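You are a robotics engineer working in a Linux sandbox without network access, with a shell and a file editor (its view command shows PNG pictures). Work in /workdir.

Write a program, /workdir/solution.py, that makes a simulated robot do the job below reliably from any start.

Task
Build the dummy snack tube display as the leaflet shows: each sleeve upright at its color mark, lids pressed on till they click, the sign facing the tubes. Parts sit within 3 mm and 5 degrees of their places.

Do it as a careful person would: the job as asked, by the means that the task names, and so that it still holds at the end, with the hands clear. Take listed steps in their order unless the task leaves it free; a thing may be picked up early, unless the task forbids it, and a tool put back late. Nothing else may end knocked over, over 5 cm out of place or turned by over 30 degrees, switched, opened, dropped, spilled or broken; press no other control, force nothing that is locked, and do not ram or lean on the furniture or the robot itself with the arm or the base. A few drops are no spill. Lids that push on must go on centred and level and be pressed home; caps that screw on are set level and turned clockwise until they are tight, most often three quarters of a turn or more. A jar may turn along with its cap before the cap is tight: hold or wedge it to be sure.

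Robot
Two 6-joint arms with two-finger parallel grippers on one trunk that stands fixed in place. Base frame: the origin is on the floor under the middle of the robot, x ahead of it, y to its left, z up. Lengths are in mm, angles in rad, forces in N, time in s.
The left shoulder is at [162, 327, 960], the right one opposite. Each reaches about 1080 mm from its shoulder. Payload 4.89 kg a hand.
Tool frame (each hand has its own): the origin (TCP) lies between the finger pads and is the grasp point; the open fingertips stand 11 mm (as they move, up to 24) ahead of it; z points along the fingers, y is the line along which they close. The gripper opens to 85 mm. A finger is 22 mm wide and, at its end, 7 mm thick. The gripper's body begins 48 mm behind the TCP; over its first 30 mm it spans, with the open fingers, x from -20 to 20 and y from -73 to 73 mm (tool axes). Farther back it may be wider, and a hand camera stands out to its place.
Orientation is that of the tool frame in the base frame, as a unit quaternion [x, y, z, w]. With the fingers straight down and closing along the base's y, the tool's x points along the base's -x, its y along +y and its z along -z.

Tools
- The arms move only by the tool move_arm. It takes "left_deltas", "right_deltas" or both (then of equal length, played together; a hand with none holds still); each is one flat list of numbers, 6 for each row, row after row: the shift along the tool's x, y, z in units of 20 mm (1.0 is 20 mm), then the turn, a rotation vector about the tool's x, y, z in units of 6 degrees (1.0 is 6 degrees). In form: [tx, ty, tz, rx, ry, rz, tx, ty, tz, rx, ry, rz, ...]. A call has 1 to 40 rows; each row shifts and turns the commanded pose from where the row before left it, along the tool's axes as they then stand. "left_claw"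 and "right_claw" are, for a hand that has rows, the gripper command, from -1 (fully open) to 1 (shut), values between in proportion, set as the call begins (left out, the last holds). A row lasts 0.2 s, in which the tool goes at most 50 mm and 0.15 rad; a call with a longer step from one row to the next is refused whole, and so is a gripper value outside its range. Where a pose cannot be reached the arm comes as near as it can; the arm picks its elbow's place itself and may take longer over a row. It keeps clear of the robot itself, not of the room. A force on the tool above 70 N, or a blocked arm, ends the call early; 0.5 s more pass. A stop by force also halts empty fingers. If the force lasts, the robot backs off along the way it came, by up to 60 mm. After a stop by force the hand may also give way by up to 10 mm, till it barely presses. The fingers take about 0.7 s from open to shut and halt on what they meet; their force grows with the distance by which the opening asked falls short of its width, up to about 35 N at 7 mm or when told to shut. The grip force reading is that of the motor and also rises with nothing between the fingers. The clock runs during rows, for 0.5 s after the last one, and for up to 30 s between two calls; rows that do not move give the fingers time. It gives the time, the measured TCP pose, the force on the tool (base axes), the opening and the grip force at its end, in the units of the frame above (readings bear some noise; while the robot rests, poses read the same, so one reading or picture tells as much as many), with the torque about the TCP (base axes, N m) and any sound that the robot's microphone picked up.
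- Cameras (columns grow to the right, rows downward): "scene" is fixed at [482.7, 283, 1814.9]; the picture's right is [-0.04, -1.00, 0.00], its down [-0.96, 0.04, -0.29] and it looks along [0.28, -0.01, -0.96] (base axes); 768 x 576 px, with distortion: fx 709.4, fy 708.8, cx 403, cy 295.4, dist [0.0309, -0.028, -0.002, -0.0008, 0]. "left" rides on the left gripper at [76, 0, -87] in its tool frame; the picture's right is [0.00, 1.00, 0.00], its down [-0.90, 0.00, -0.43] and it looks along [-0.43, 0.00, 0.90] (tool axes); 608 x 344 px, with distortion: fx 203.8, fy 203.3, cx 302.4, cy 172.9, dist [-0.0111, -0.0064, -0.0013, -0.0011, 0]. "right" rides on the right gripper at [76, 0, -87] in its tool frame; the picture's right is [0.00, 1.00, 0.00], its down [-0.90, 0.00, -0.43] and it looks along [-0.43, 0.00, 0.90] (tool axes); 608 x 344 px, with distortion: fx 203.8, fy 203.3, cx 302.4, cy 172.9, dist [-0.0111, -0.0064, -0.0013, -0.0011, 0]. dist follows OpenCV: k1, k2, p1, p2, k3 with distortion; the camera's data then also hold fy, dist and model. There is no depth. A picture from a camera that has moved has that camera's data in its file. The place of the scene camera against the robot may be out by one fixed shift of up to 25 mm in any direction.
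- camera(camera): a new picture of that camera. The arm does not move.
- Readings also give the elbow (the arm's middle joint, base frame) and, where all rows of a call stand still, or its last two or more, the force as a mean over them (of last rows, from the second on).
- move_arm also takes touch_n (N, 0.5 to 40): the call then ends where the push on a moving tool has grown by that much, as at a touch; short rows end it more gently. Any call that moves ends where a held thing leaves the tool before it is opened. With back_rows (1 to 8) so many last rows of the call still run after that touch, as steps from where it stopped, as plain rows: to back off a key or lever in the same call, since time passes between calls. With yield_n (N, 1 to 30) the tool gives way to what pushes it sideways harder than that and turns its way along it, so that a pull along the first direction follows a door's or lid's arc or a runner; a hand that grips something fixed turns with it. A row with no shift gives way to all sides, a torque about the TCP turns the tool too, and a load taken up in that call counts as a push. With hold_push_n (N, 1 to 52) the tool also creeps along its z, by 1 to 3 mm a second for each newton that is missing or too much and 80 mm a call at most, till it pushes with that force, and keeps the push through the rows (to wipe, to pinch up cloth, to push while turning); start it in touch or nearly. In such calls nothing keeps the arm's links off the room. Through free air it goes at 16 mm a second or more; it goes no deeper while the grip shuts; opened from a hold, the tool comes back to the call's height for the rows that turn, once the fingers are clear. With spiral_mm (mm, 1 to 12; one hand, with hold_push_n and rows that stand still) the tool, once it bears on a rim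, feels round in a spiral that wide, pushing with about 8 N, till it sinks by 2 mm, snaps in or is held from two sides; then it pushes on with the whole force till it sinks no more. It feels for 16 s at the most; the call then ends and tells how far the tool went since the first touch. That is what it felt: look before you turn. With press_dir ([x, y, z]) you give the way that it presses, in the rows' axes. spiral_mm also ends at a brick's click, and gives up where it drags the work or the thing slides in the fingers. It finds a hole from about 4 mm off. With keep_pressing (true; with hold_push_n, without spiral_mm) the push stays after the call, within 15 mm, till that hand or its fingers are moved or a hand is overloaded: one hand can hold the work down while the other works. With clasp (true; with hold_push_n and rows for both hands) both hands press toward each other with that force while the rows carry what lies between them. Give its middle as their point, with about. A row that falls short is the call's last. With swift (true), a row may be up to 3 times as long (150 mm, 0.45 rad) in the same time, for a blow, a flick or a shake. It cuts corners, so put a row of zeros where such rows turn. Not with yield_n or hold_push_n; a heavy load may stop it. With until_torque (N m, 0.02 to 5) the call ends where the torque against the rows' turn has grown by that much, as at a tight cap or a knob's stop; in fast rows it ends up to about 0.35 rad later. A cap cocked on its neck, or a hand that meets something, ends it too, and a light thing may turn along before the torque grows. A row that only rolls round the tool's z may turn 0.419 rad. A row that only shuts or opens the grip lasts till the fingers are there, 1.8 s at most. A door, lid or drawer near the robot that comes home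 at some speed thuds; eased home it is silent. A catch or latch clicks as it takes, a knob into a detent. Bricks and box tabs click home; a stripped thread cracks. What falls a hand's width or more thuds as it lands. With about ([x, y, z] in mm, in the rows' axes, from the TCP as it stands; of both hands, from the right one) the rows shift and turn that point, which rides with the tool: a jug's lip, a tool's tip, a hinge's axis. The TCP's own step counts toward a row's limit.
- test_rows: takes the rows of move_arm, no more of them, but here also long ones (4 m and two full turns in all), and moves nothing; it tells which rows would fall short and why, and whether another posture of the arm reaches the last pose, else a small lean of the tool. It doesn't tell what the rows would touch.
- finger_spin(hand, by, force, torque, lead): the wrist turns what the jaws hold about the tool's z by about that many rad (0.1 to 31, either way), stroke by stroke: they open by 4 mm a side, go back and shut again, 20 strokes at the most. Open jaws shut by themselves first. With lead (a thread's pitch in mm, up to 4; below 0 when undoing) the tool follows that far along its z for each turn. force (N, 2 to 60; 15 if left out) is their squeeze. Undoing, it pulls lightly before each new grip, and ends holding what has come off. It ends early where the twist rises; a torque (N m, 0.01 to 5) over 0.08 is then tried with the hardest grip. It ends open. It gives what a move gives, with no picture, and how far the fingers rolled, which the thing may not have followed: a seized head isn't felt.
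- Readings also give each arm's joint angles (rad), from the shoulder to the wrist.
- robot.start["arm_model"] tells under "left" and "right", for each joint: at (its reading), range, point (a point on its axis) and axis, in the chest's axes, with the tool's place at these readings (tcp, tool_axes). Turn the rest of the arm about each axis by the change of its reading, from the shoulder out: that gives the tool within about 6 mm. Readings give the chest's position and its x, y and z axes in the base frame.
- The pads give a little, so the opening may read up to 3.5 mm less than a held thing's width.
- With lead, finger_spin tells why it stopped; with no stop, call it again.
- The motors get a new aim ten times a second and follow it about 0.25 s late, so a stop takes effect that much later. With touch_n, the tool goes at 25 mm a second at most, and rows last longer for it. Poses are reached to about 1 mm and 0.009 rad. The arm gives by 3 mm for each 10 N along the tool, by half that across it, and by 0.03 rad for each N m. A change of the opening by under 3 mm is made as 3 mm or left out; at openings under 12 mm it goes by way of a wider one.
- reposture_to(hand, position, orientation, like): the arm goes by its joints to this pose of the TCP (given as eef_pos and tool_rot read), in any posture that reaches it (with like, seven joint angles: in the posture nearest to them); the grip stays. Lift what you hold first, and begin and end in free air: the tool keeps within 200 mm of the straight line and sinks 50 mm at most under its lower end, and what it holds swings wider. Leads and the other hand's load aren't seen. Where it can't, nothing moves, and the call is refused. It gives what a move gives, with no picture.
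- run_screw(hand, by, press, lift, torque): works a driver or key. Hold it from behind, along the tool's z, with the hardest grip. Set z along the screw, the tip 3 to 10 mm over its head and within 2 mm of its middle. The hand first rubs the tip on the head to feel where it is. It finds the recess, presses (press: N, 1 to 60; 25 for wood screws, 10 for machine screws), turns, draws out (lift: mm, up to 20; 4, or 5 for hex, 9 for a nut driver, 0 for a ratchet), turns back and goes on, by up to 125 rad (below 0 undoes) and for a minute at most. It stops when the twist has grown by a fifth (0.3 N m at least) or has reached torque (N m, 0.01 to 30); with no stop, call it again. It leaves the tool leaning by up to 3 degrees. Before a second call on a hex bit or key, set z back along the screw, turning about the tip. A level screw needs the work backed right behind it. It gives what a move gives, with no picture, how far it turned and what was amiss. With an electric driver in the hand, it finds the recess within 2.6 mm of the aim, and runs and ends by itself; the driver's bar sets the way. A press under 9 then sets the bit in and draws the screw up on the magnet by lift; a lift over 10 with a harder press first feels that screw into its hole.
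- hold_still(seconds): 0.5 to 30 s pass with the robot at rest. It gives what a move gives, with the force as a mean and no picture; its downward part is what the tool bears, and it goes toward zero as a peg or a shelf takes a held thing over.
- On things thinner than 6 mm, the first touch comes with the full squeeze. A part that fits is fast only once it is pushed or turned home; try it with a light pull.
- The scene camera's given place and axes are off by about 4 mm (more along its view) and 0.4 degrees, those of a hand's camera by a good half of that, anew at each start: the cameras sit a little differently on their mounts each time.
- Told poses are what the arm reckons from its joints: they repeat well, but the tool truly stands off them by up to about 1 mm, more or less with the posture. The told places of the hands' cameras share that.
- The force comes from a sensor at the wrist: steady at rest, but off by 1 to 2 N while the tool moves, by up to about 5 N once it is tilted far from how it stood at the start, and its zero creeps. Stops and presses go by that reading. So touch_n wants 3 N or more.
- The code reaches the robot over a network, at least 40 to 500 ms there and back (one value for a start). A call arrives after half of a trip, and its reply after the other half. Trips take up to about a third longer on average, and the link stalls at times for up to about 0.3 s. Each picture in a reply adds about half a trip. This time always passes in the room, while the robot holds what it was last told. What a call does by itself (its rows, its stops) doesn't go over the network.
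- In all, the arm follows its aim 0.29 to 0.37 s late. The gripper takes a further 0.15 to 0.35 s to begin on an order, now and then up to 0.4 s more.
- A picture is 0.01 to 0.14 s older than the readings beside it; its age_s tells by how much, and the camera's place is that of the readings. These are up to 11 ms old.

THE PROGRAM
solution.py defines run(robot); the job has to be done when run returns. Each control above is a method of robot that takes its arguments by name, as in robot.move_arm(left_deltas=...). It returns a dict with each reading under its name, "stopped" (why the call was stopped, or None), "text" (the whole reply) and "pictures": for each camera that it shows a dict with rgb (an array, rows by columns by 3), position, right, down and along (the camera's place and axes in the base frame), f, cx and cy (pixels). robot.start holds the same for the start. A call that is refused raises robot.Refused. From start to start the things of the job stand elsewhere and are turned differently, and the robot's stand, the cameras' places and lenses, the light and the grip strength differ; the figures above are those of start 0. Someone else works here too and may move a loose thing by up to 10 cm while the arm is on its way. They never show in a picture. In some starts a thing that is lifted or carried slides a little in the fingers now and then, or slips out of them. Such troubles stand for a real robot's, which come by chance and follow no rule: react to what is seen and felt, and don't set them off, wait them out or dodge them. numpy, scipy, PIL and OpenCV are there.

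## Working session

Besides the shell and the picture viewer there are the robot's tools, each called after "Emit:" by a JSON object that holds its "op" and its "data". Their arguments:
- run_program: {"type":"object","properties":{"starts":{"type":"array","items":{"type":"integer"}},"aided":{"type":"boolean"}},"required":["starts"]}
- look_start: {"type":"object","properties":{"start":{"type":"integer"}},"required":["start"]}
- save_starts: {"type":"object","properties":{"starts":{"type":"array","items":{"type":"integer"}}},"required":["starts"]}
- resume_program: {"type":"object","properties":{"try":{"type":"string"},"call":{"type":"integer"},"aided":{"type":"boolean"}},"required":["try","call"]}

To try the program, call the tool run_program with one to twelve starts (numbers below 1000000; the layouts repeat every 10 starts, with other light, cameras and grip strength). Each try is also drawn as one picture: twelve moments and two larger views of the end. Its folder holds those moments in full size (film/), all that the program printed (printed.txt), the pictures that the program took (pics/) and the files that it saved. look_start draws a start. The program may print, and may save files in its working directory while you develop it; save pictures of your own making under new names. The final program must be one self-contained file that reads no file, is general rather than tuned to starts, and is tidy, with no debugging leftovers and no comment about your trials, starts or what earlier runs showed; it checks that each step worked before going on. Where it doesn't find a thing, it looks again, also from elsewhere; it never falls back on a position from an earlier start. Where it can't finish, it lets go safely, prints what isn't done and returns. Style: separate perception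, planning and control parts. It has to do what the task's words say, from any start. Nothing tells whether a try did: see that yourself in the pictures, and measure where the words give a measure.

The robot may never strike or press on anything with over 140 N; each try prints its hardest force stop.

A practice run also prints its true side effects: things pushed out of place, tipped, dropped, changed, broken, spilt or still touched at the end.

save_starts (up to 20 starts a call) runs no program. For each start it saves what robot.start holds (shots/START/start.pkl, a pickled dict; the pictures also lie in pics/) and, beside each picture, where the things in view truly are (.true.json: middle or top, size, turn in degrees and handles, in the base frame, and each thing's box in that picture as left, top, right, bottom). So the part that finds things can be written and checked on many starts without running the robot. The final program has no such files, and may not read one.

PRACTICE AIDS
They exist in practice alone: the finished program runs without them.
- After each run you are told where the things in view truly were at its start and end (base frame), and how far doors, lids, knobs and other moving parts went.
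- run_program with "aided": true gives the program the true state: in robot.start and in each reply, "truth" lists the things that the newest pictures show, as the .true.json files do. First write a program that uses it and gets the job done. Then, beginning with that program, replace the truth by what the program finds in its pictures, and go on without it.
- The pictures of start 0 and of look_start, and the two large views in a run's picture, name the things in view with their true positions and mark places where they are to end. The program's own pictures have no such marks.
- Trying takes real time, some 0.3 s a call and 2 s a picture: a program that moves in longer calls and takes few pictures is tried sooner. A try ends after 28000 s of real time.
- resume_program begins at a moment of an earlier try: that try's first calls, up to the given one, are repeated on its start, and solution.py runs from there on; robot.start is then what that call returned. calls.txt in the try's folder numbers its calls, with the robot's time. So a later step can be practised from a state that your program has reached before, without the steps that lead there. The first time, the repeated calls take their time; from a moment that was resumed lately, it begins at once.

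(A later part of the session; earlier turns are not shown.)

```bash
cd /workdir/dev; cat p0_head.py
```

```text
"""Builds the snack tube display: weights, cores, sleeves, lids, then the sign.

The file has five parts: the model of the things, perception, planning, control and the job.
Lengths are in mm, angles in rad, forces in N, places in the robot's base frame.
"""
import collections
import itertools
import math
from dataclasses import dataclass, field, replace
from functools import cached_property, partial

import cv2
import numpy as np
from scipy.sparse.csgraph import dijkstra
from scipy.spatial.distance import cdist
from scipy.spatial.transform import Rotation

# ======================================================================================
# The things
# ======================================================================================

UP = np.array([0.0, 0.0, 1.0])
NOMINAL_TABLE_Z = 740.0
COLORS = ("green", "pink", "blue")

# The stand's x runs along it and its y from the marks to the slot. The sign is printed on its -y face.
BOXES = {"stand": (270.0, 120.0, 23.0), "sign": (200.0, 3.0, 180.0), "rest": (120.0, 56.0, 21.0),
         "leaflet": (420.0, 4.0, 297.0)}
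STAND_HALF, STAND_HEIGHT = (135.0, 60.0), 23.0
POCKET_X, POCKET_Y, POCKET_DEPTH = (-87.0, 0.0, 87.0), -14.0, 5.0
MARK_HALF, MARK_Y = (26.0, 6.5), -53.5
SLOT_HALF, SLOT_Y, SLOT_DEPTH = (101.0, 1.9), 46.05, 17.0
SIGN_HALF, SIGN_HEIGHT, SIGN_STRIPE = 100.0, 180.0, 6.0
REST_HALF, REST_HEIGHT, REST_FLOOR = (60.0, 28.0), 21.0, 5.0
LEAFLET_LEAN = math.radians(30)

DISC_HEIGHT, KNOB_RADIUS, KNOB_TOP_RADIUS = 9.5, 11.0, 9.4
CORE_TOP_RADIUS, CORE_TAPER, CORE_BORE = 21.8, 2.5, 11.5
SLEEVE_BORE, SLEEVE_BAND = 24.3, 6.5


@dataclass(frozen=True)
class Shape:
    """A round part: its size, where and how hard it is gripped, and how it joins the display."""
    radius: float
    height: float
    grip_width: float
    tip_height: float       # of the fingertips over the part's foot
    squeeze: float          # how far the opening asked falls short of the width
    seat: float             # of its foot over the pocket's floor, once it is home
    entry: float            # the same, where it first meets what it goes on


SHAPES = {
    "weight": Shape(27.0, 29.0, 22.0, 12.0, 22.0, 0.0, POCKET_DEPTH),
    "core": Shape(24.0, 82.5, 48.0, 52.0, 20.0, DISC_HEIGHT, 29.0),
    "sleeve": Shape(27.0, 86.0, 54.0, 56.0, 3.0, DISC_HEIGHT, DISC_HEIGHT + 82.5),
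    "lid": Shape(29.35, 14.5, 59.0, 2.0, 7.0, DISC_HEIGHT + 74.0, DISC_HEIGHT + 86.0),
}
DISC = Shape(27.0, DISC_HEIGHT, 54.0, -3.0, 20.0, 0.0, 0.0)      # by which an overturned weight is gripped
FALLEN_TILTS = {"weight": (2.27, np.pi), "core": (np.pi / 2,), "sleeve": (np.pi / 2,), "lid": ()}


def wrap(angle):
    return (angle + np.pi) % (2 * np.pi) - np.pi


def unit(v):
    return v / np.maximum(np.linalg.norm(v, axis=-1, keepdims=True), 1e-9)


def heading(angle):
    return np.array([math.cos(angle), math.sin(angle), 0.0])


def turn_z(angle):
    c, s = math.cos(angle), math.sin(angle)
    return np.array([[c, -s, 0.0], [s, c, 0.0], [0.0, 0.0, 1.0]])


def turn(vector):
    return Rotation.from_rotvec(vector).as_matrix()


@dataclass(frozen=True, eq=False)
class Frame:
    """A place and its axes (the columns of R)."""
    p: np.ndarray
    R: np.ndarray = field(default_factory=lambda: np.eye(3))

    def __matmul__(self, other):
        axes = self.R @ other.R     # squared up, as rounding errors would grow from fit to fit
        return Frame(self.p + self.R @ other.p, 1.5 * axes - 0.5 * axes @ axes.T @ axes)

    def inverse(self):
        return Frame(-self.R.T @ self.p, self.R.T)

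    def to_world(self, points):
        return np.asarray(points, float) @ self.R.T + self.p

    def to_local(self, points):
        return (np.asarray(points, float) - self.p) @ self.R

    def shifted(self, by):
        return Frame(self.p + by, self.R)

    def turned(self, vector, about):
        """Turned by a rotation vector in the base's axes about a point."""
        spin = turn(vector)
        return Frame(about + spin @ (self.p - about), spin @ self.R)

    def carry(self, balls):
        """Balls (x, y, z, radius) given in this frame, in the base's."""
        return np.c_[self.to_world(balls[:, :3]), balls[:, 3]]

    @property
    def yaw(self):
        return math.atan2(self.R[1, 0], self.R[0, 0])

    @property
    def tilt(self):
        return math.acos(np.clip(self.R[2, 2], -1, 1))


ORIGIN = Frame(np.zeros(3))


def angle_between(a, b):
    return Rotation.from_matrix(a.R.T @ b.R).magnitude()


def standing(x, y, z, yaw=0.0):
    return Frame(np.array([x, y, z], float), turn_z(yaw))


def upside_down(height):
    """The frame of a thing of this height, turned over in its place, in its own."""
    return Frame(height * UP, np.diag([1.0, -1.0, -1.0]))


def axes_along(directions):
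    """Axes with these z and a level x."""
    z = unit(directions)
    x = unit(np.cross(z, UP) + [1e-7, 0, 0])
    return np.stack([x, np.cross(z, x), z], -1)


def grid(*axes):
    return np.stack(np.meshgrid(*axes, indexing="ij"), -1).reshape(-1, len(axes)).astype(float)


HAND_CAMERA = Frame(np.array([75.7, 0.0, -87.0]), turn([0, -0.4453, 0]) @ turn_z(np.pi / 2))    # in the tool frame


def fingertip_reach(opening):
    """How far the fingertips stand ahead of the TCP; they swing on a parallel linkage."""
    return math.sqrt(57.5 ** 2 - (opening / 2 - 5.7) ** 2) - 33.0


def hand_balls(opening):
    """The hand as balls (x, y, z, radius) in the tool frame."""
    half, tip = opening / 2, fingertip_reach(opening)
    balls = []
    for side in (-1, 1):
        for x in (-7.0, 0.0, 7.0):
            balls += [(x, side * (half + 3.7), tip - back, 4.0) for back in (4, 11, 18, 26)]
        balls += [(x, side * (half + 7.5), tip - 16, 4.5) for x in (-6.0, 6.0)]
        for x in (-6.0, 6.0):
            balls += [(x, side * (half + 8), tip - 27, 7.5), (x, side * (half + 10), tip - 40, 9.5),
                      (x, side * (half + 22), tip - 51, 9.5)]
        for share in (0.3, 0.65, 1.0):
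            z = (tip - 51) * (1 - share) - 84 * share
            balls += [(x, side * ((half + 22) * (1 - share) + 52 * share), z, 12.0) for x in (-8.0, 8.0)]
        balls += [(x, side * (half + 7), tip - 45, 7.5) for x in (-12.0, 12.0)]
        balls += [(x, side * (half / 2 + 10), (tip - 105) / 2, 9.0) for x in (-11.0, 11.0)]
        balls += [(x, side * 10, -62.0, 13.0) for x in (-8.0, 8.0)] + [(0.0, side * 22, -82.0, 22.0)]
    balls += [(0.0, 0.0, -105.0, 41.0), (0.0, 0.0, -140.0, 46.0)]
    balls += [(82.0, 0.0, -97.0, 22.0), (55.0, 0.0, -112.0, 12.0)]
    balls += [(-48.0, y, z, 22.0) for y in (-15.0, 15.0) for z in (-112.0, -132.0)]
    return np.array(balls)


@dataclass(eq=False)
class Thing:
    """Something on the table. Its frame's origin is the middle of its foot."""
    kind: str
    frame: Frame
    error: float = 30.0     # how well its place is known
    sure: bool = True       # false while it may have been moved or have fallen
    votes: np.ndarray = field(default_factory=lambda: np.zeros(len(COLORS)))

    @property
    def color(self):
        """A sleeve's colour, once enough of its side has been seen."""
        return COLORS[self.votes.argmax()] if self.votes.max() > 5 + 0.7 * self.votes.sum() else None

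    @property
    def upright(self):
        return self.frame.tilt < 0.1

    @property
    def half(self):
        """Half of its size along its own axes."""
        if self.kind in SHAPES:
            shape = SHAPES[self.kind]
            return np.array([shape.radius, shape.radius, shape.height / 2])
        return np.array(BOXES[self.kind]) / 2

    @property
    def centre(self):
        return self.frame.to_world(self.half[2] * UP)

    def surface(self):
        """Points that span its hull."""
        if self.kind in SHAPES:
            angles = np.arange(20) * np.pi / 10
            ring = np.stack([np.cos(angles), np.sin(angles), 0 * angles], 1)
            levels = [(self.half[0], 0.0), (self.half[0], 2 * self.half[2])]
            if self.kind == "weight":
                levels[1:] = [(self.half[0], DISC_HEIGHT), (KNOB_RADIUS, 2 * self.half[2])]
            return self.frame.to_world(np.vstack([radius * ring + z * UP for radius, z in levels]))
        shares = np.linspace(-1, 1, 7)
        return self.frame.to_world(grid(shares, (-1, 1), shares + 1) * self.half)

    def distance(self, points):
        """How far points lie outside of it."""
        local = self.frame.to_local(points)
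        if self.kind not in SHAPES:
            gaps = [np.abs(local - self.half[2] * UP) - self.half]
        else:
            across, pieces = np.hypot(local[..., 0], local[..., 1]), [(self.half[0], self.half[2])]
            if self.kind == "weight":
                pieces = [(self.half[0], DISC_HEIGHT / 2), (KNOB_RADIUS, self.half[2])]
            gaps = [np.stack([across - radius, np.abs(local[..., 2] - half) - half], -1) for radius, half in pieces]
        return np.minimum.reduce([np.linalg.norm(np.maximum(gap, 0), axis=-1) + np.minimum(gap.max(-1), 0)
                                  for gap in gaps])


def resting(kind, place, yaw=0.0, tilt=0.0):
    """The frame of a thing that rests with its middle over a place, its top tilted toward its +y."""
    thing = Thing(kind, Frame(np.zeros(3), turn_z(yaw) @ turn([-tilt, 0, 0])))
    return thing.frame.shifted(place - np.r_[thing.centre[:2], thing.surface()[:, 2].min()])
```

```bash
cd /workdir/dev; cat p1_world.py
```

```text
def small_motion(values):
    return Frame(np.array(values[:3], float), turn(values[3:6]))


def refit(sightings, frame, pivot, spread, reaches=(4.0, 2.5, 1.5, 1.5)):
    """Fits a thing's frame to its edges. Returns the frame and the fit.

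    The spread tells how far it may shift along and turn about the pivot's axes, and the glow.
    """
    free = np.flatnonzero(spread)

    def placed(values):
        full = np.zeros(7)
        full[free] = values
        return pivot @ small_motion(full) @ pivot.inverse() @ frame, full[6]

    def model(values):
        moved, glow = placed(values)
        return [(sighting.view.frame.inverse() @ moved, glow) for sighting in sightings]

    fit = adjust(sightings, model, np.array(spread, float)[free], reaches)
    return placed(fit.values)[0], fit


def rate(view, kind, frame, depth):
    """How well a thing with this frame suits the picture, and the share of its outline that is in sight."""
    edges, share = edge_scores(view, kind, frame.p[None], frame.R, depth)
    return edges[0] * math.sqrt(color_scores(view, kind, frame.p[None], frame.R, depth, glare=True)[0]), share[0]


def facing_pixels(view, frame, points, normals, depth, least_cosine=0.08):
    """The pixels of those of a thing's points that are in sight and face the camera."""
    local = view.frame.to_local(frame.to_world(points))
    facing = (unit(frame.to_local(view.frame.p) - points) * normals).sum(-1) > least_cosine
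    return view.lens(local[view.unhidden(local, depth) & facing])


def color_counts(view, frame, points, normals, depth):
    """How many of those show each of the sleeves' colours."""
    pixels = facing_pixels(view, frame, points, normals, depth)
    return np.array([view.at(view.colors[name], pixels).sum() for name in COLORS], float)


def side_colors(view, sleeve, depth, heights=(20, 35, 50, 65, 75)):
    normals = np.array([heading(angle) for angle in np.arange(36) * np.pi / 18 for _ in heights])
    points = SHAPES["sleeve"].radius * normals + np.outer(np.tile(heights, 36), UP)
    return color_counts(view, sleeve.frame, points, normals, depth)


def band_evidence(view, sleeve, depth):
    """How many more points show the sleeve's colour at its top than at its foot, where the silver band is."""
    top = SHAPES["sleeve"].height
    return side_colors(view, sleeve, depth, (top - 2.5, top - 4)).max() - side_colors(view, sleeve, depth, (2.5, 4)).max()


FOUND = 0.6         # the least score of a thing that is found anew
FAINT = 0.35        # the same, where nothing better is found
STILL_THERE = 0.42  # the least score of a thing that is seen where it is expected
PART_HEIGHT = 86.0  # no part stands taller on the table


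class World:
    """What is known of the table, kept up to date from the pictures."""

    def __init__(self):
        self.table_z = NOMINAL_TABLE_Z
        self.cameras = {"scene": Calibration(30.0), "left": Calibration(2.5), "right": Calibration(2.5)}
        self.stand = self.leaflet = self.rest = self.sign = None
        self.stand_home = None          # the stand's frame as measured from many sides
        self.marks = None               # the colour at each pocket
        self.loose = []                 # the parts that are not yet in the display
        self.stacks = ([], [], [])      # the parts at each pocket, from the bottom up
        self.held = self.holder = self.grip = None      # a thing, the hand's name, its frame in the tool's
        self.last_seen = None           # the place of the thing that was last missed
        self.fell_from = 0.0            # the height of its top over the table
        self.ruled_out = []             # (kind, place) of what looked like a part and was none
        self.trodden = []               # places on which things have stood: the table spans them

    def things(self, without=()):
        every = [self.stand, self.leaflet, self.rest, self.sign, *self.loose, *itertools.chain(*self.stacks)]
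        return [thing for thing in every if thing and thing is not self.held and thing not in without]

    def lacking(self, kind):
        """How many parts of a kind are unaccounted for."""
        return 3 - sum(thing.kind == kind for thing in itertools.chain(self.loose, *self.stacks))

    def is_complete(self):
        return self.stand and self.sign and not any(self.lacking(kind) for kind in SHAPES)

    def headroom(self):
        """The height over the table below which there may be something that is not where it is thought to be."""
        if not (self.sign and self.sign.sure):
            return SIGN_HEIGHT + 40
        if self.marks is None or self.is_complete() and all(part.sure for part in self.loose):
            return PART_HEIGHT + 18
        return max(PART_HEIGHT + STAND_HEIGHT, self.fell_from) + 15

    def open_pockets(self, kind):
        """Those at which a part of this kind comes next."""
        return [index for index, stack in enumerate(self.stacks) if len(stack) == list(SHAPES).index(kind)]

    def pocket(self, index):
        """The middle of a pocket's floor."""
        return self.stand.frame.to_world([POCKET_X[index], POCKET_Y, STAND_HEIGHT - POCKET_DEPTH])

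    def seat(self, index, kind):
        """Where the foot of the next part at a pocket belongs: centred on the part that is there."""
        stack = self.stacks[index]
        middle = stack[-1].frame.p if stack else self.pocket(index)
        return np.r_[middle[:2], self.pocket(index)[2] + SHAPES[kind].seat]

    def slot(self):
        """The frame of the sign once it is home."""
        return self.stand.frame @ Frame(np.array([0.0, SLOT_Y, STAND_HEIGHT - SLOT_DEPTH]))

    def ground(self, step, near=None, within=750.0):
        """A grid of points on the table's plane, or on the stand where that is."""
        if near is None and self.stand is None:
            return grid(np.arange(350, 1200, step), np.arange(-1150, 1150, step), [self.table_z])
        middle = (self.stand.frame.p if near is None else near)[:2]
        offsets = grid(*[np.arange(-within, within, step)] * 2)
        offsets = offsets[np.linalg.norm(offsets, axis=1) < within]
        points = np.c_[middle + offsets, np.full(len(offsets), self.table_z)]
        if self.stand:
            points[self.stand.distance(points + UP) < 0, 2] += STAND_HEIGHT
        return points

    def ground_under(self, thing):
        """The point of the table or the stand's top under a thing's middle."""
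        place = np.r_[thing.centre[:2], self.table_z]
        return place + STAND_HEIGHT * UP * (self.stand.distance(place + UP) < 0)

    def stands_free(self, part):
        """Whether a part stands upright on the table."""
        return part.frame.tilt < 0.01 and abs(part.frame.p[2] - self.table_z) < 1.5

    def move_stand(self, frame):
        """The parts in the display go along."""
        change = frame @ self.stand.frame.inverse()
        for thing in [self.stand, *itertools.chain(*self.stacks)]:
            thing.frame = change @ thing.frame

    def take_up(self, thing, holder, grip):
        self.held, self.holder, self.grip = thing, holder, grip

    def let_go(self):
        """Takes note that the held thing is out of the fingers, and returns it."""
        thing = self.held
        self.held = self.holder = self.grip = None
        return thing

    def doubt(self, thing):
        """Takes note that a thing may have been moved, or have fallen from where it was."""
        thing.sure, self.last_seen = False, thing.centre
        self.fell_from = thing.surface()[:, 2].max() - self.table_z

    def stack(self, part, index):
        part.sure = True
        self.loose.remove(part)
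        self.stacks[index].append(part)

    def unstack(self, index):
        self.loose.append(self.stacks[index].pop())
        self.doubt(self.loose[-1])

    # ---- finding what is not known

    def survey(self, view, least=FOUND):
        """Looks for all that is unaccounted for."""
        if self.stand is None:
            self.stand = self._find_one(view, "stand", self.ground(8.0))
            if self.stand is None:
                return
        if self.leaflet is None:
            self.leaflet = self._find_one(view, "leaflet", self.ground(12.0, within=600.0), LEAFLET_LEAN)
        if self.rest is None and self.sign is None:
            ground = self.ground(7.0)
            self.rest = self._find_one(view, "rest", ground[ground[:, 2] < self.table_z + 1], least=0.55)
            self.sign = self.rest and Thing("sign", self.rest.frame.shifted(REST_FLOOR * UP), self.rest.error)
        self._find_parts(view, least)

    def _find_one(self, view, kind, ground, tilt=0.0, least=0.65):
        found = find(view, kind, ground, view.depth_of(self.things()), tilt, 3)
        return Thing(kind, found[0][1], view.error(found[0][1].p)) if found and found[0][0] > least else None

    def _find_parts(self, view, least):
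        """Once the work has begun, parts may have fallen over, and what is found wants a closer look."""
        begun, depth, ground = self.marks is not None, view.depth_of(self.things()), self.ground(4.0)
        ground = ground[view.error(ground) < view.calibration.slack + 4.5]
        found = [(score, Thing(kind, frame, view.error(frame.p) + 1, not begun)) for kind in SHAPES if self.lacking(kind)
                 for tilt in (0.0,) + begun * FALLEN_TILTS[kind]
                 for score, frame in find(view, kind, ground, depth, tilt, self.lacking(kind) + 4)]
        for score, part in sorted(found, key=lambda pair: -pair[0]):
            crowded = any(thing.distance(part.centre) < 6 for thing in self.things())
            ruled_out = any(kind == part.kind and np.linalg.norm(place - part.centre) < 40 for kind, place in self.ruled_out)
            if score > least and self.lacking(part.kind) and not crowded and not ruled_out:
                self.loose.append(part)
                self.measure(view, part)
                if not begun:
                    self.trodden.append(part.frame.p)

    def locate(self, part, views):
        """Finds how a doubted part lies, near where it was. If it is not there, it is unaccounted for."""
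        kind, shape = part.kind, SHAPES[part.kind]
        stacked = [other for other in itertools.chain(*self.stacks) if other.kind != kind]
        depths = [view.depth_of(self.things([part, *stacked])) for view in views]
        tries = []
        for rough in self._rough_frames(part, views, depths):
            for frame in (rough, rough @ upside_down(shape.height))[:1 + (shape.height > 40)]:
                guess = Thing(kind, frame, 1.0)
                guess.frame = refit([Sighting(view, kind, depth) for view, depth in zip(views, depths)], frame,
                                    Frame(guess.centre, frame.R), [3, 3, 3, 0.1, 0.1, 0, 0.3], (3.0, 2.0, 1.5, 1.5))[0]
                tries.append((self._credit(guess, views, depths), guess))
        score, guess = max(tries, key=lambda pair: pair[0])
        if score < STILL_THERE:
            self.loose.remove(part)
            self.ruled_out.append((kind, part.centre))
            return False
        part.frame, part.error, part.sure, part.votes = self._settled(guess), 1.0, True, guess.votes
        self.ruled_out.clear()
        for index in self.open_pockets(kind) if kind != "weight" and part.upright else ():
            belongs = kind != "sleeve" or part.color == self.marks[index]
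            if belongs and np.linalg.norm(part.frame.p - self.seat(index, kind)) < 3.5:
                part.frame = Frame(np.r_[part.frame.p[:2], self.seat(index, kind)[2]])
                self.stack(part, index)
        return True

    def _rough_frames(self, part, views, depths):
        """Frames that suit the views: bred from ways to rest on the ground or a seat, and from any pose at all."""
        kind, ground = part.kind, self.ground(4.0, part.centre, 135.0)
        groups = [[frame for view, depth in zip(views, depths) for _, frame in find(view, kind, ground, depth, tilt, 2)]
                  for tilt in (0.0,) + FALLEN_TILTS[kind]]
        groups += [[Frame(self.seat(index, kind)) for index in self.open_pockets(kind)]]
        for group in filter(None, groups):
            yield swarm(views, depths, kind, np.array([Thing(kind, frame).centre for frame in group]),
                        np.array([frame.R[:, 2] for frame in group]))
        random = np.random.default_rng(0)
        centres = np.r_[part.centre[:2], self.table_z] + random.uniform((-90, -90, 8), (90, 90, 160), (30000, 3))
        yield swarm(views, depths, kind, centres, random.normal(size=centres.shape))

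    def _credit(self, guess, views, depths):
        """How well a guess at a part suits the views; nothing if it can't be so."""
        if guess.kind == "lid" and guess.frame.tilt > np.pi / 2:
            guess.frame = guess.frame @ upside_down(SHAPES["lid"].height)
        sunk = max(self.table_z - guess.surface()[:, 2].min(), -self.stand.distance(guess.surface()).min() - POCKET_DEPTH)
        if sunk > 3 or any(other.kind == guess.kind and other.sure and other.distance(guess.centre) < 3
                           for other in self.things()):
            return 0.0
        scores = sorted(rate(view, guess.kind, guess.frame, depth)[0] for view, depth in zip(views, depths))
        score = np.average(scores, weights=np.minimum(np.arange(len(scores)) + 0.5, 1))
        if guess.kind == "sleeve":
            guess.votes = sum(side_colors(view, guess, depth) for view, depth in zip(views, depths))
            band = sum(band_evidence(view, guess, depth) for view, depth in zip(views, depths))
            return score + 0.15 * math.tanh(band / 30) if guess.color else 0.0
        return score

    def _settled(self, part):
        """A part's frame, set right on the ground if it all but rests there."""
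        frame = Frame(part.frame.p, axes_along(part.frame.R[:, 2]))
        for tilt in (0.0, np.pi / 2, np.pi):
            rested = resting(part.kind, self.ground_under(part), frame.yaw, tilt)
            if abs(frame.tilt - tilt) < 0.07 and abs(Thing(part.kind, rested).centre[2] - part.centre[2]) < 2.5:
                return rested
        return frame

    # ---- following what is known

    def measure(self, view, part, least_share=0.45):
        """Fits a resting part anew. Tells whether it is there, or None if too little of it is in sight."""
        depth, error = view.depth_of(self.things([part])), view.error(part.frame.p)
        if rate(view, part.kind, part.frame, depth)[1] < least_share:
            return None
        slack = 1.5 * max(min(part.error, 5.0), min(error, 5.0)) + 1
        pixels = slack * view.focal[0] / np.linalg.norm(part.centre - view.frame.p)
        frame, fit = refit([Sighting(view, part.kind, depth)], part.frame, Frame(part.centre),
                           [slack, slack, 0, 0, 0, 0 if part.upright else 0.1, 0.3], (np.clip(pixels, 3, 7), 2.5, 1.5, 1.5))
        score, share = rate(view, part.kind, frame, depth)
        if score < STILL_THERE and (fit.match < 0.55 or error > 1.5):
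            return False if share > 0.75 and score < 0.25 and fit.match < 0.45 else None
        if error <= part.error + 0.3 or np.linalg.norm(frame.p - part.frame.p) > slack:
            part.frame, part.error = frame, error
        if part.kind == "sleeve":
            part.votes = part.votes + side_colors(view, part, depth)
        return True

    def review(self, view):
        """Checks the loose parts that are well in sight, doubting those that are gone. Returns those seen."""
        seen = []
        for part in self.loose:
            near = part is not self.held and part.sure and view.error(part.frame.p) < view.calibration.slack + 4
            there = self.measure(view, part) if near else None
            if there:
                seen.append(part)
            elif there is False:
                self.doubt(part)
        return seen

    def measure_stand(self, view, also=()):
        """Fits the stand anew in a hand's view, searching for it if it has been moved. Tells whether it is seen."""
        depth, home = view.depth_of(self.things() + list(also)), self.stand_home
        for searched in (False, True):
            frame = home or self.stand.frame
            if searched:
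                found = find(view, "stand", grid(*[np.arange(-130, 131, 8.0)] * 2, [0]) + frame.p, depth, 0.0, 2)
                if not found or found[0][0] < 0.5:
                    return False
                frame = found[0][1]
            slack = [1.2, 1.2, 0.5, 0, 0, 0.005] if home and not searched else [3, 3, 1 if home else 4, 0, 0, 0.02]
            frame, fit = refit([Sighting(view, "stand", depth)], frame, frame, slack + [0.3], (6.0, 3.0, 2.0, 1.5, 1.5))
            if fit.match > 0.45 + 0.15 * searched and fit.count > 40:
                self.move_stand(frame)
                if home and np.abs(self.stand.surface() - Thing("stand", home).surface()).max() > 3:
                    self.stand_home = frame
                return True
        return False

    def register(self, view, slack):
        """Corrects the place of a view's camera by the stand. Tells whether that is seen well enough."""
        rough, depth = view.frame, view.depth_of(self.things() + [self.held] * bool(self.held))
        fit = adjust([Sighting(view, "stand", depth)],
                     lambda values: [((rough @ small_motion(values)).inverse() @ self.stand.frame, values[6])],
                     [slack] * 3 + [0.005] * 3 + [0.3], (4.0, 3.0, 2.0, 1.5))
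        if fit.match > 0.45:
            view.frame = rough @ small_motion(fit.values)
        return fit.match > 0.45

    def calibrate_hand(self, name, views):
        """Fits the stand, the table's height and the true place of a hand's camera to several views."""
        stand = self.stand.frame
        sightings = [Sighting(view, "stand", view.depth_of(self.things())) for view in views]

        def placed(values):
            return Frame(stand.p + values[:3], turn_z(values[3]) @ stand.R)

        def model(values):
            frame, correction = placed(values), small_motion(values[4:10])
            return [((view.told @ correction @ small_motion(own)).inverse() @ frame, own[6])
                    for view, own in zip(views, values[10:].reshape(-1, 7))]

        each_view = [0.2, 0.2, 0.2, 0.0007, 0.0007, 0.0007, 0.4]
        fit = adjust(sightings, model, [6, 6, 6, 0.03, 3, 3, 3, 0.006, 0.006, 0.006] + each_view * len(views),
                     (9.0, 6.0, 3.0, 2.0, 1.5, 1.5))
        if fit.match < 0.75:
            return False
        self.cameras[name] = Calibration(0.0, small_motion(fit.values[4:10]))
        self.move_stand(placed(fit.values))
        self.stand_home, self.table_z = self.stand.frame, self.stand.frame.p[2]
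        for view in views:
            view.frame, view.calibration = view.told @ self.cameras[name].correction, self.cameras[name]
        return True

    def align_scene(self, view, stand_as_seen):
        """Corrects the scene camera, and all that it has found, by the stand's true place."""
        shift = self.stand.frame.p - stand_as_seen
        for thing in self.things([self.stand]):
            thing.frame, thing.error = thing.frame.shifted(shift), 4.0
        rough = view.frame = view.frame.shifted(shift)
        self.register(view, 15.0)
        self.cameras["scene"] = view.calibration = Calibration(2.0, view.told.inverse() @ view.frame)
        for thing, tilt in [(self.leaflet, LEAFLET_LEAN), (self.rest, 0.0)] + [(part, 0.0) for part in self.loose]:
            if thing:
                ray = rough.to_local(thing.centre) @ view.frame.R.T
                place = view.frame.p + ray * (thing.centre[2] - view.frame.p[2]) / ray[2]
                thing.frame = resting(thing.kind, np.r_[place[:2], self.table_z], thing.frame.yaw, tilt)
        if self.rest:
            self.sign.frame = self.rest.frame.shifted(REST_FLOOR * UP)
        self.trodden = [thing.frame.p for thing in self.things()]

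    def read_marks(self, views):
        counts = np.zeros((3, len(COLORS)))
        for view in views:
            depth = view.depth_of(self.things())
            for index, x in enumerate(POCKET_X):
                points = grid(x + np.linspace(-20, 20, 5), MARK_Y + np.array([-2, 2]), [STAND_HEIGHT])
                counts[index] += color_counts(view, self.stand.frame, points, UP, depth)
        order = max(itertools.permutations(range(3)), key=lambda order: counts[range(3), order].sum())
        if (counts[range(3), order] > 5).sum() >= 2:
            self.marks = [COLORS[index] for index in order]
        return self.marks

    def measure_held(self, view, tool):
        """Sees whether the held thing has slid or turned between the pads, and how. Tells whether it is seen.

        A slide is believed only if it suits the picture clearly better, a turn the more so, above all a lid's.
        """
        kind, before = self.held.kind, tool @ self.grip
        depth = view.depth_of(self.things() if kind == "sign" else [])
        pads = tool @ Frame(np.array([0.0, 0.0, 8.0]))
        slack = np.array([2, 0.3, 2, 0.004, 0.025, 0] if kind in SHAPES else [3, 0.8, 3, 0.003, 0.025, 0.003])

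        def fitted(frame, shares, doubt):
            sighting = Sighting(view, kind, depth, self.stand, aloft=True)
            frame, fit = refit([sighting], frame, pads, [*slack * shares, 0.3], (2.5, 2.0, 1.5, 1.5))
            return fit.match - doubt - (1.2 if kind == "lid" else 0.3) * angle_between(frame, before), fit.match, frame

        def slid(angle):
            tipped = before.turned(angle * tool.R[:, 1], pads.p)
            places = tipped.p + grid(np.arange(-15, 16, 1.5), [0], np.arange(-9, 25, 1.5)) @ tool.R.T
            return Frame(places[edge_scores(view, kind, places, tipped.R, depth, aloft=True)[0].argmax()], tipped.R)

        tries = [unmoved := fitted(before, [0.2, 1, 0.2, 1, 0.15, 1], 0.0)]
        if unmoved[1] < 0.8:
            tries += [fitted(frame, [1, 1, 1, 1, 0.1, 1], 0.05) for frame in (before, slid(0.0))]
            tries += [fitted(slid(angle), 1, 0.1) for angle in np.radians(np.arange(-33, 34, 3 if kind in SHAPES else 1.5))]
        _, match, frame = best = max(tries, key=lambda fit: fit[0])
        if match > 0.28 and best is not unmoved:
            self.grip = tool.inverse() @ frame
        self.held.frame = tool @ self.grip
        return match > 0.28

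    def measure_placed(self, view, part, index):
        """Fits a part that has just been let go at a pocket. Tells whether it is seen in its place."""
        depth = view.depth_of([thing for thing in self.things([part])
                               if np.linalg.norm((thing.frame.p - part.frame.p)[:2]) > 20])
        slack = 0.4 if part.kind == "weight" else 1.5
        frame, fit = refit([Sighting(view, part.kind, depth)], part.frame, Frame(part.centre),
                           [slack, slack, slack / 2, 0, 0, 0, 0.3], (3.5, 2.0, 1.5, 1.5))
        part.frame = frame
        return (edge_scores(view, part.kind, frame.p[None], frame.R, depth)[0][0] > 0.35 and fit.match > 0.25
                and np.linalg.norm(frame.p - self.pocket(index) - SHAPES[part.kind].seat * UP) < 4.0)

    def measure_sign(self, views):
        """Fits the upright sign to some views, turning its frame round if it faces the other way."""
        sign = self.sign
        depths = [view.depth_of(self.things([sign])) for view in views]
        points = grid(np.linspace(-85, 85, 8), [0], np.linspace(30, 170, 6))
        pinkness = 0.0
        for view, depth, side in [(*pair, side) for pair in zip(views, depths) for side in (-1, 1)]:
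            pixels = facing_pixels(view, sign.frame, points, np.array([0, side, 0]), depth, 0.2)
            pinkness -= side * (view.at(view.colors["pink"], pixels).sum() - 0.25 * len(pixels))
        frame = sign.frame if pinkness >= 0 else sign.frame @ standing(0, 0, 0, np.pi)
        sightings = [Sighting(view, "sign", depth, self.stand) for view, depth in zip(views, depths)]
        slack = sign.error + 2
        reaches = (12.0, 8.0, 5.0, 3.0, 2.0, 1.5) if slack > 4 else (4.0, 2.5, 1.5)
        tries = [refit(sightings, frame.turned(lean * frame.R[:, 0], frame.p), frame,
                       [slack, slack, slack / 4, 0.04, slack / 400, slack / 150, 0], reaches)
                 for lean in (0.0, 0.018, -0.018, 0.036, -0.036, 0.054, -0.054)]
        frame, fit = max(tries, key=lambda pair: pair[1].match)
        if abs(pinkness) < 4 or fit.match < 0.35 or fit.count < 60:
            return False
        sign.frame, sign.error, sign.sure = frame, 1.0, True
        return True

    def sign_is_in_slot(self):
        ends = np.array([[-SIGN_HALF, 0, 0], [SIGN_HALF, 0, 0]])
        return (np.abs(self.slot().to_local(self.sign.frame.to_world(ends)) - ends) < (3.5, 5.0, 3.5)).all()

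    def sign_lean(self):
        """How far the middle of the sign in its slot is off toward the stand's back."""
        return self.slot().to_local(self.sign.frame.to_world(SIGN_HEIGHT * UP))[1] / 2
```

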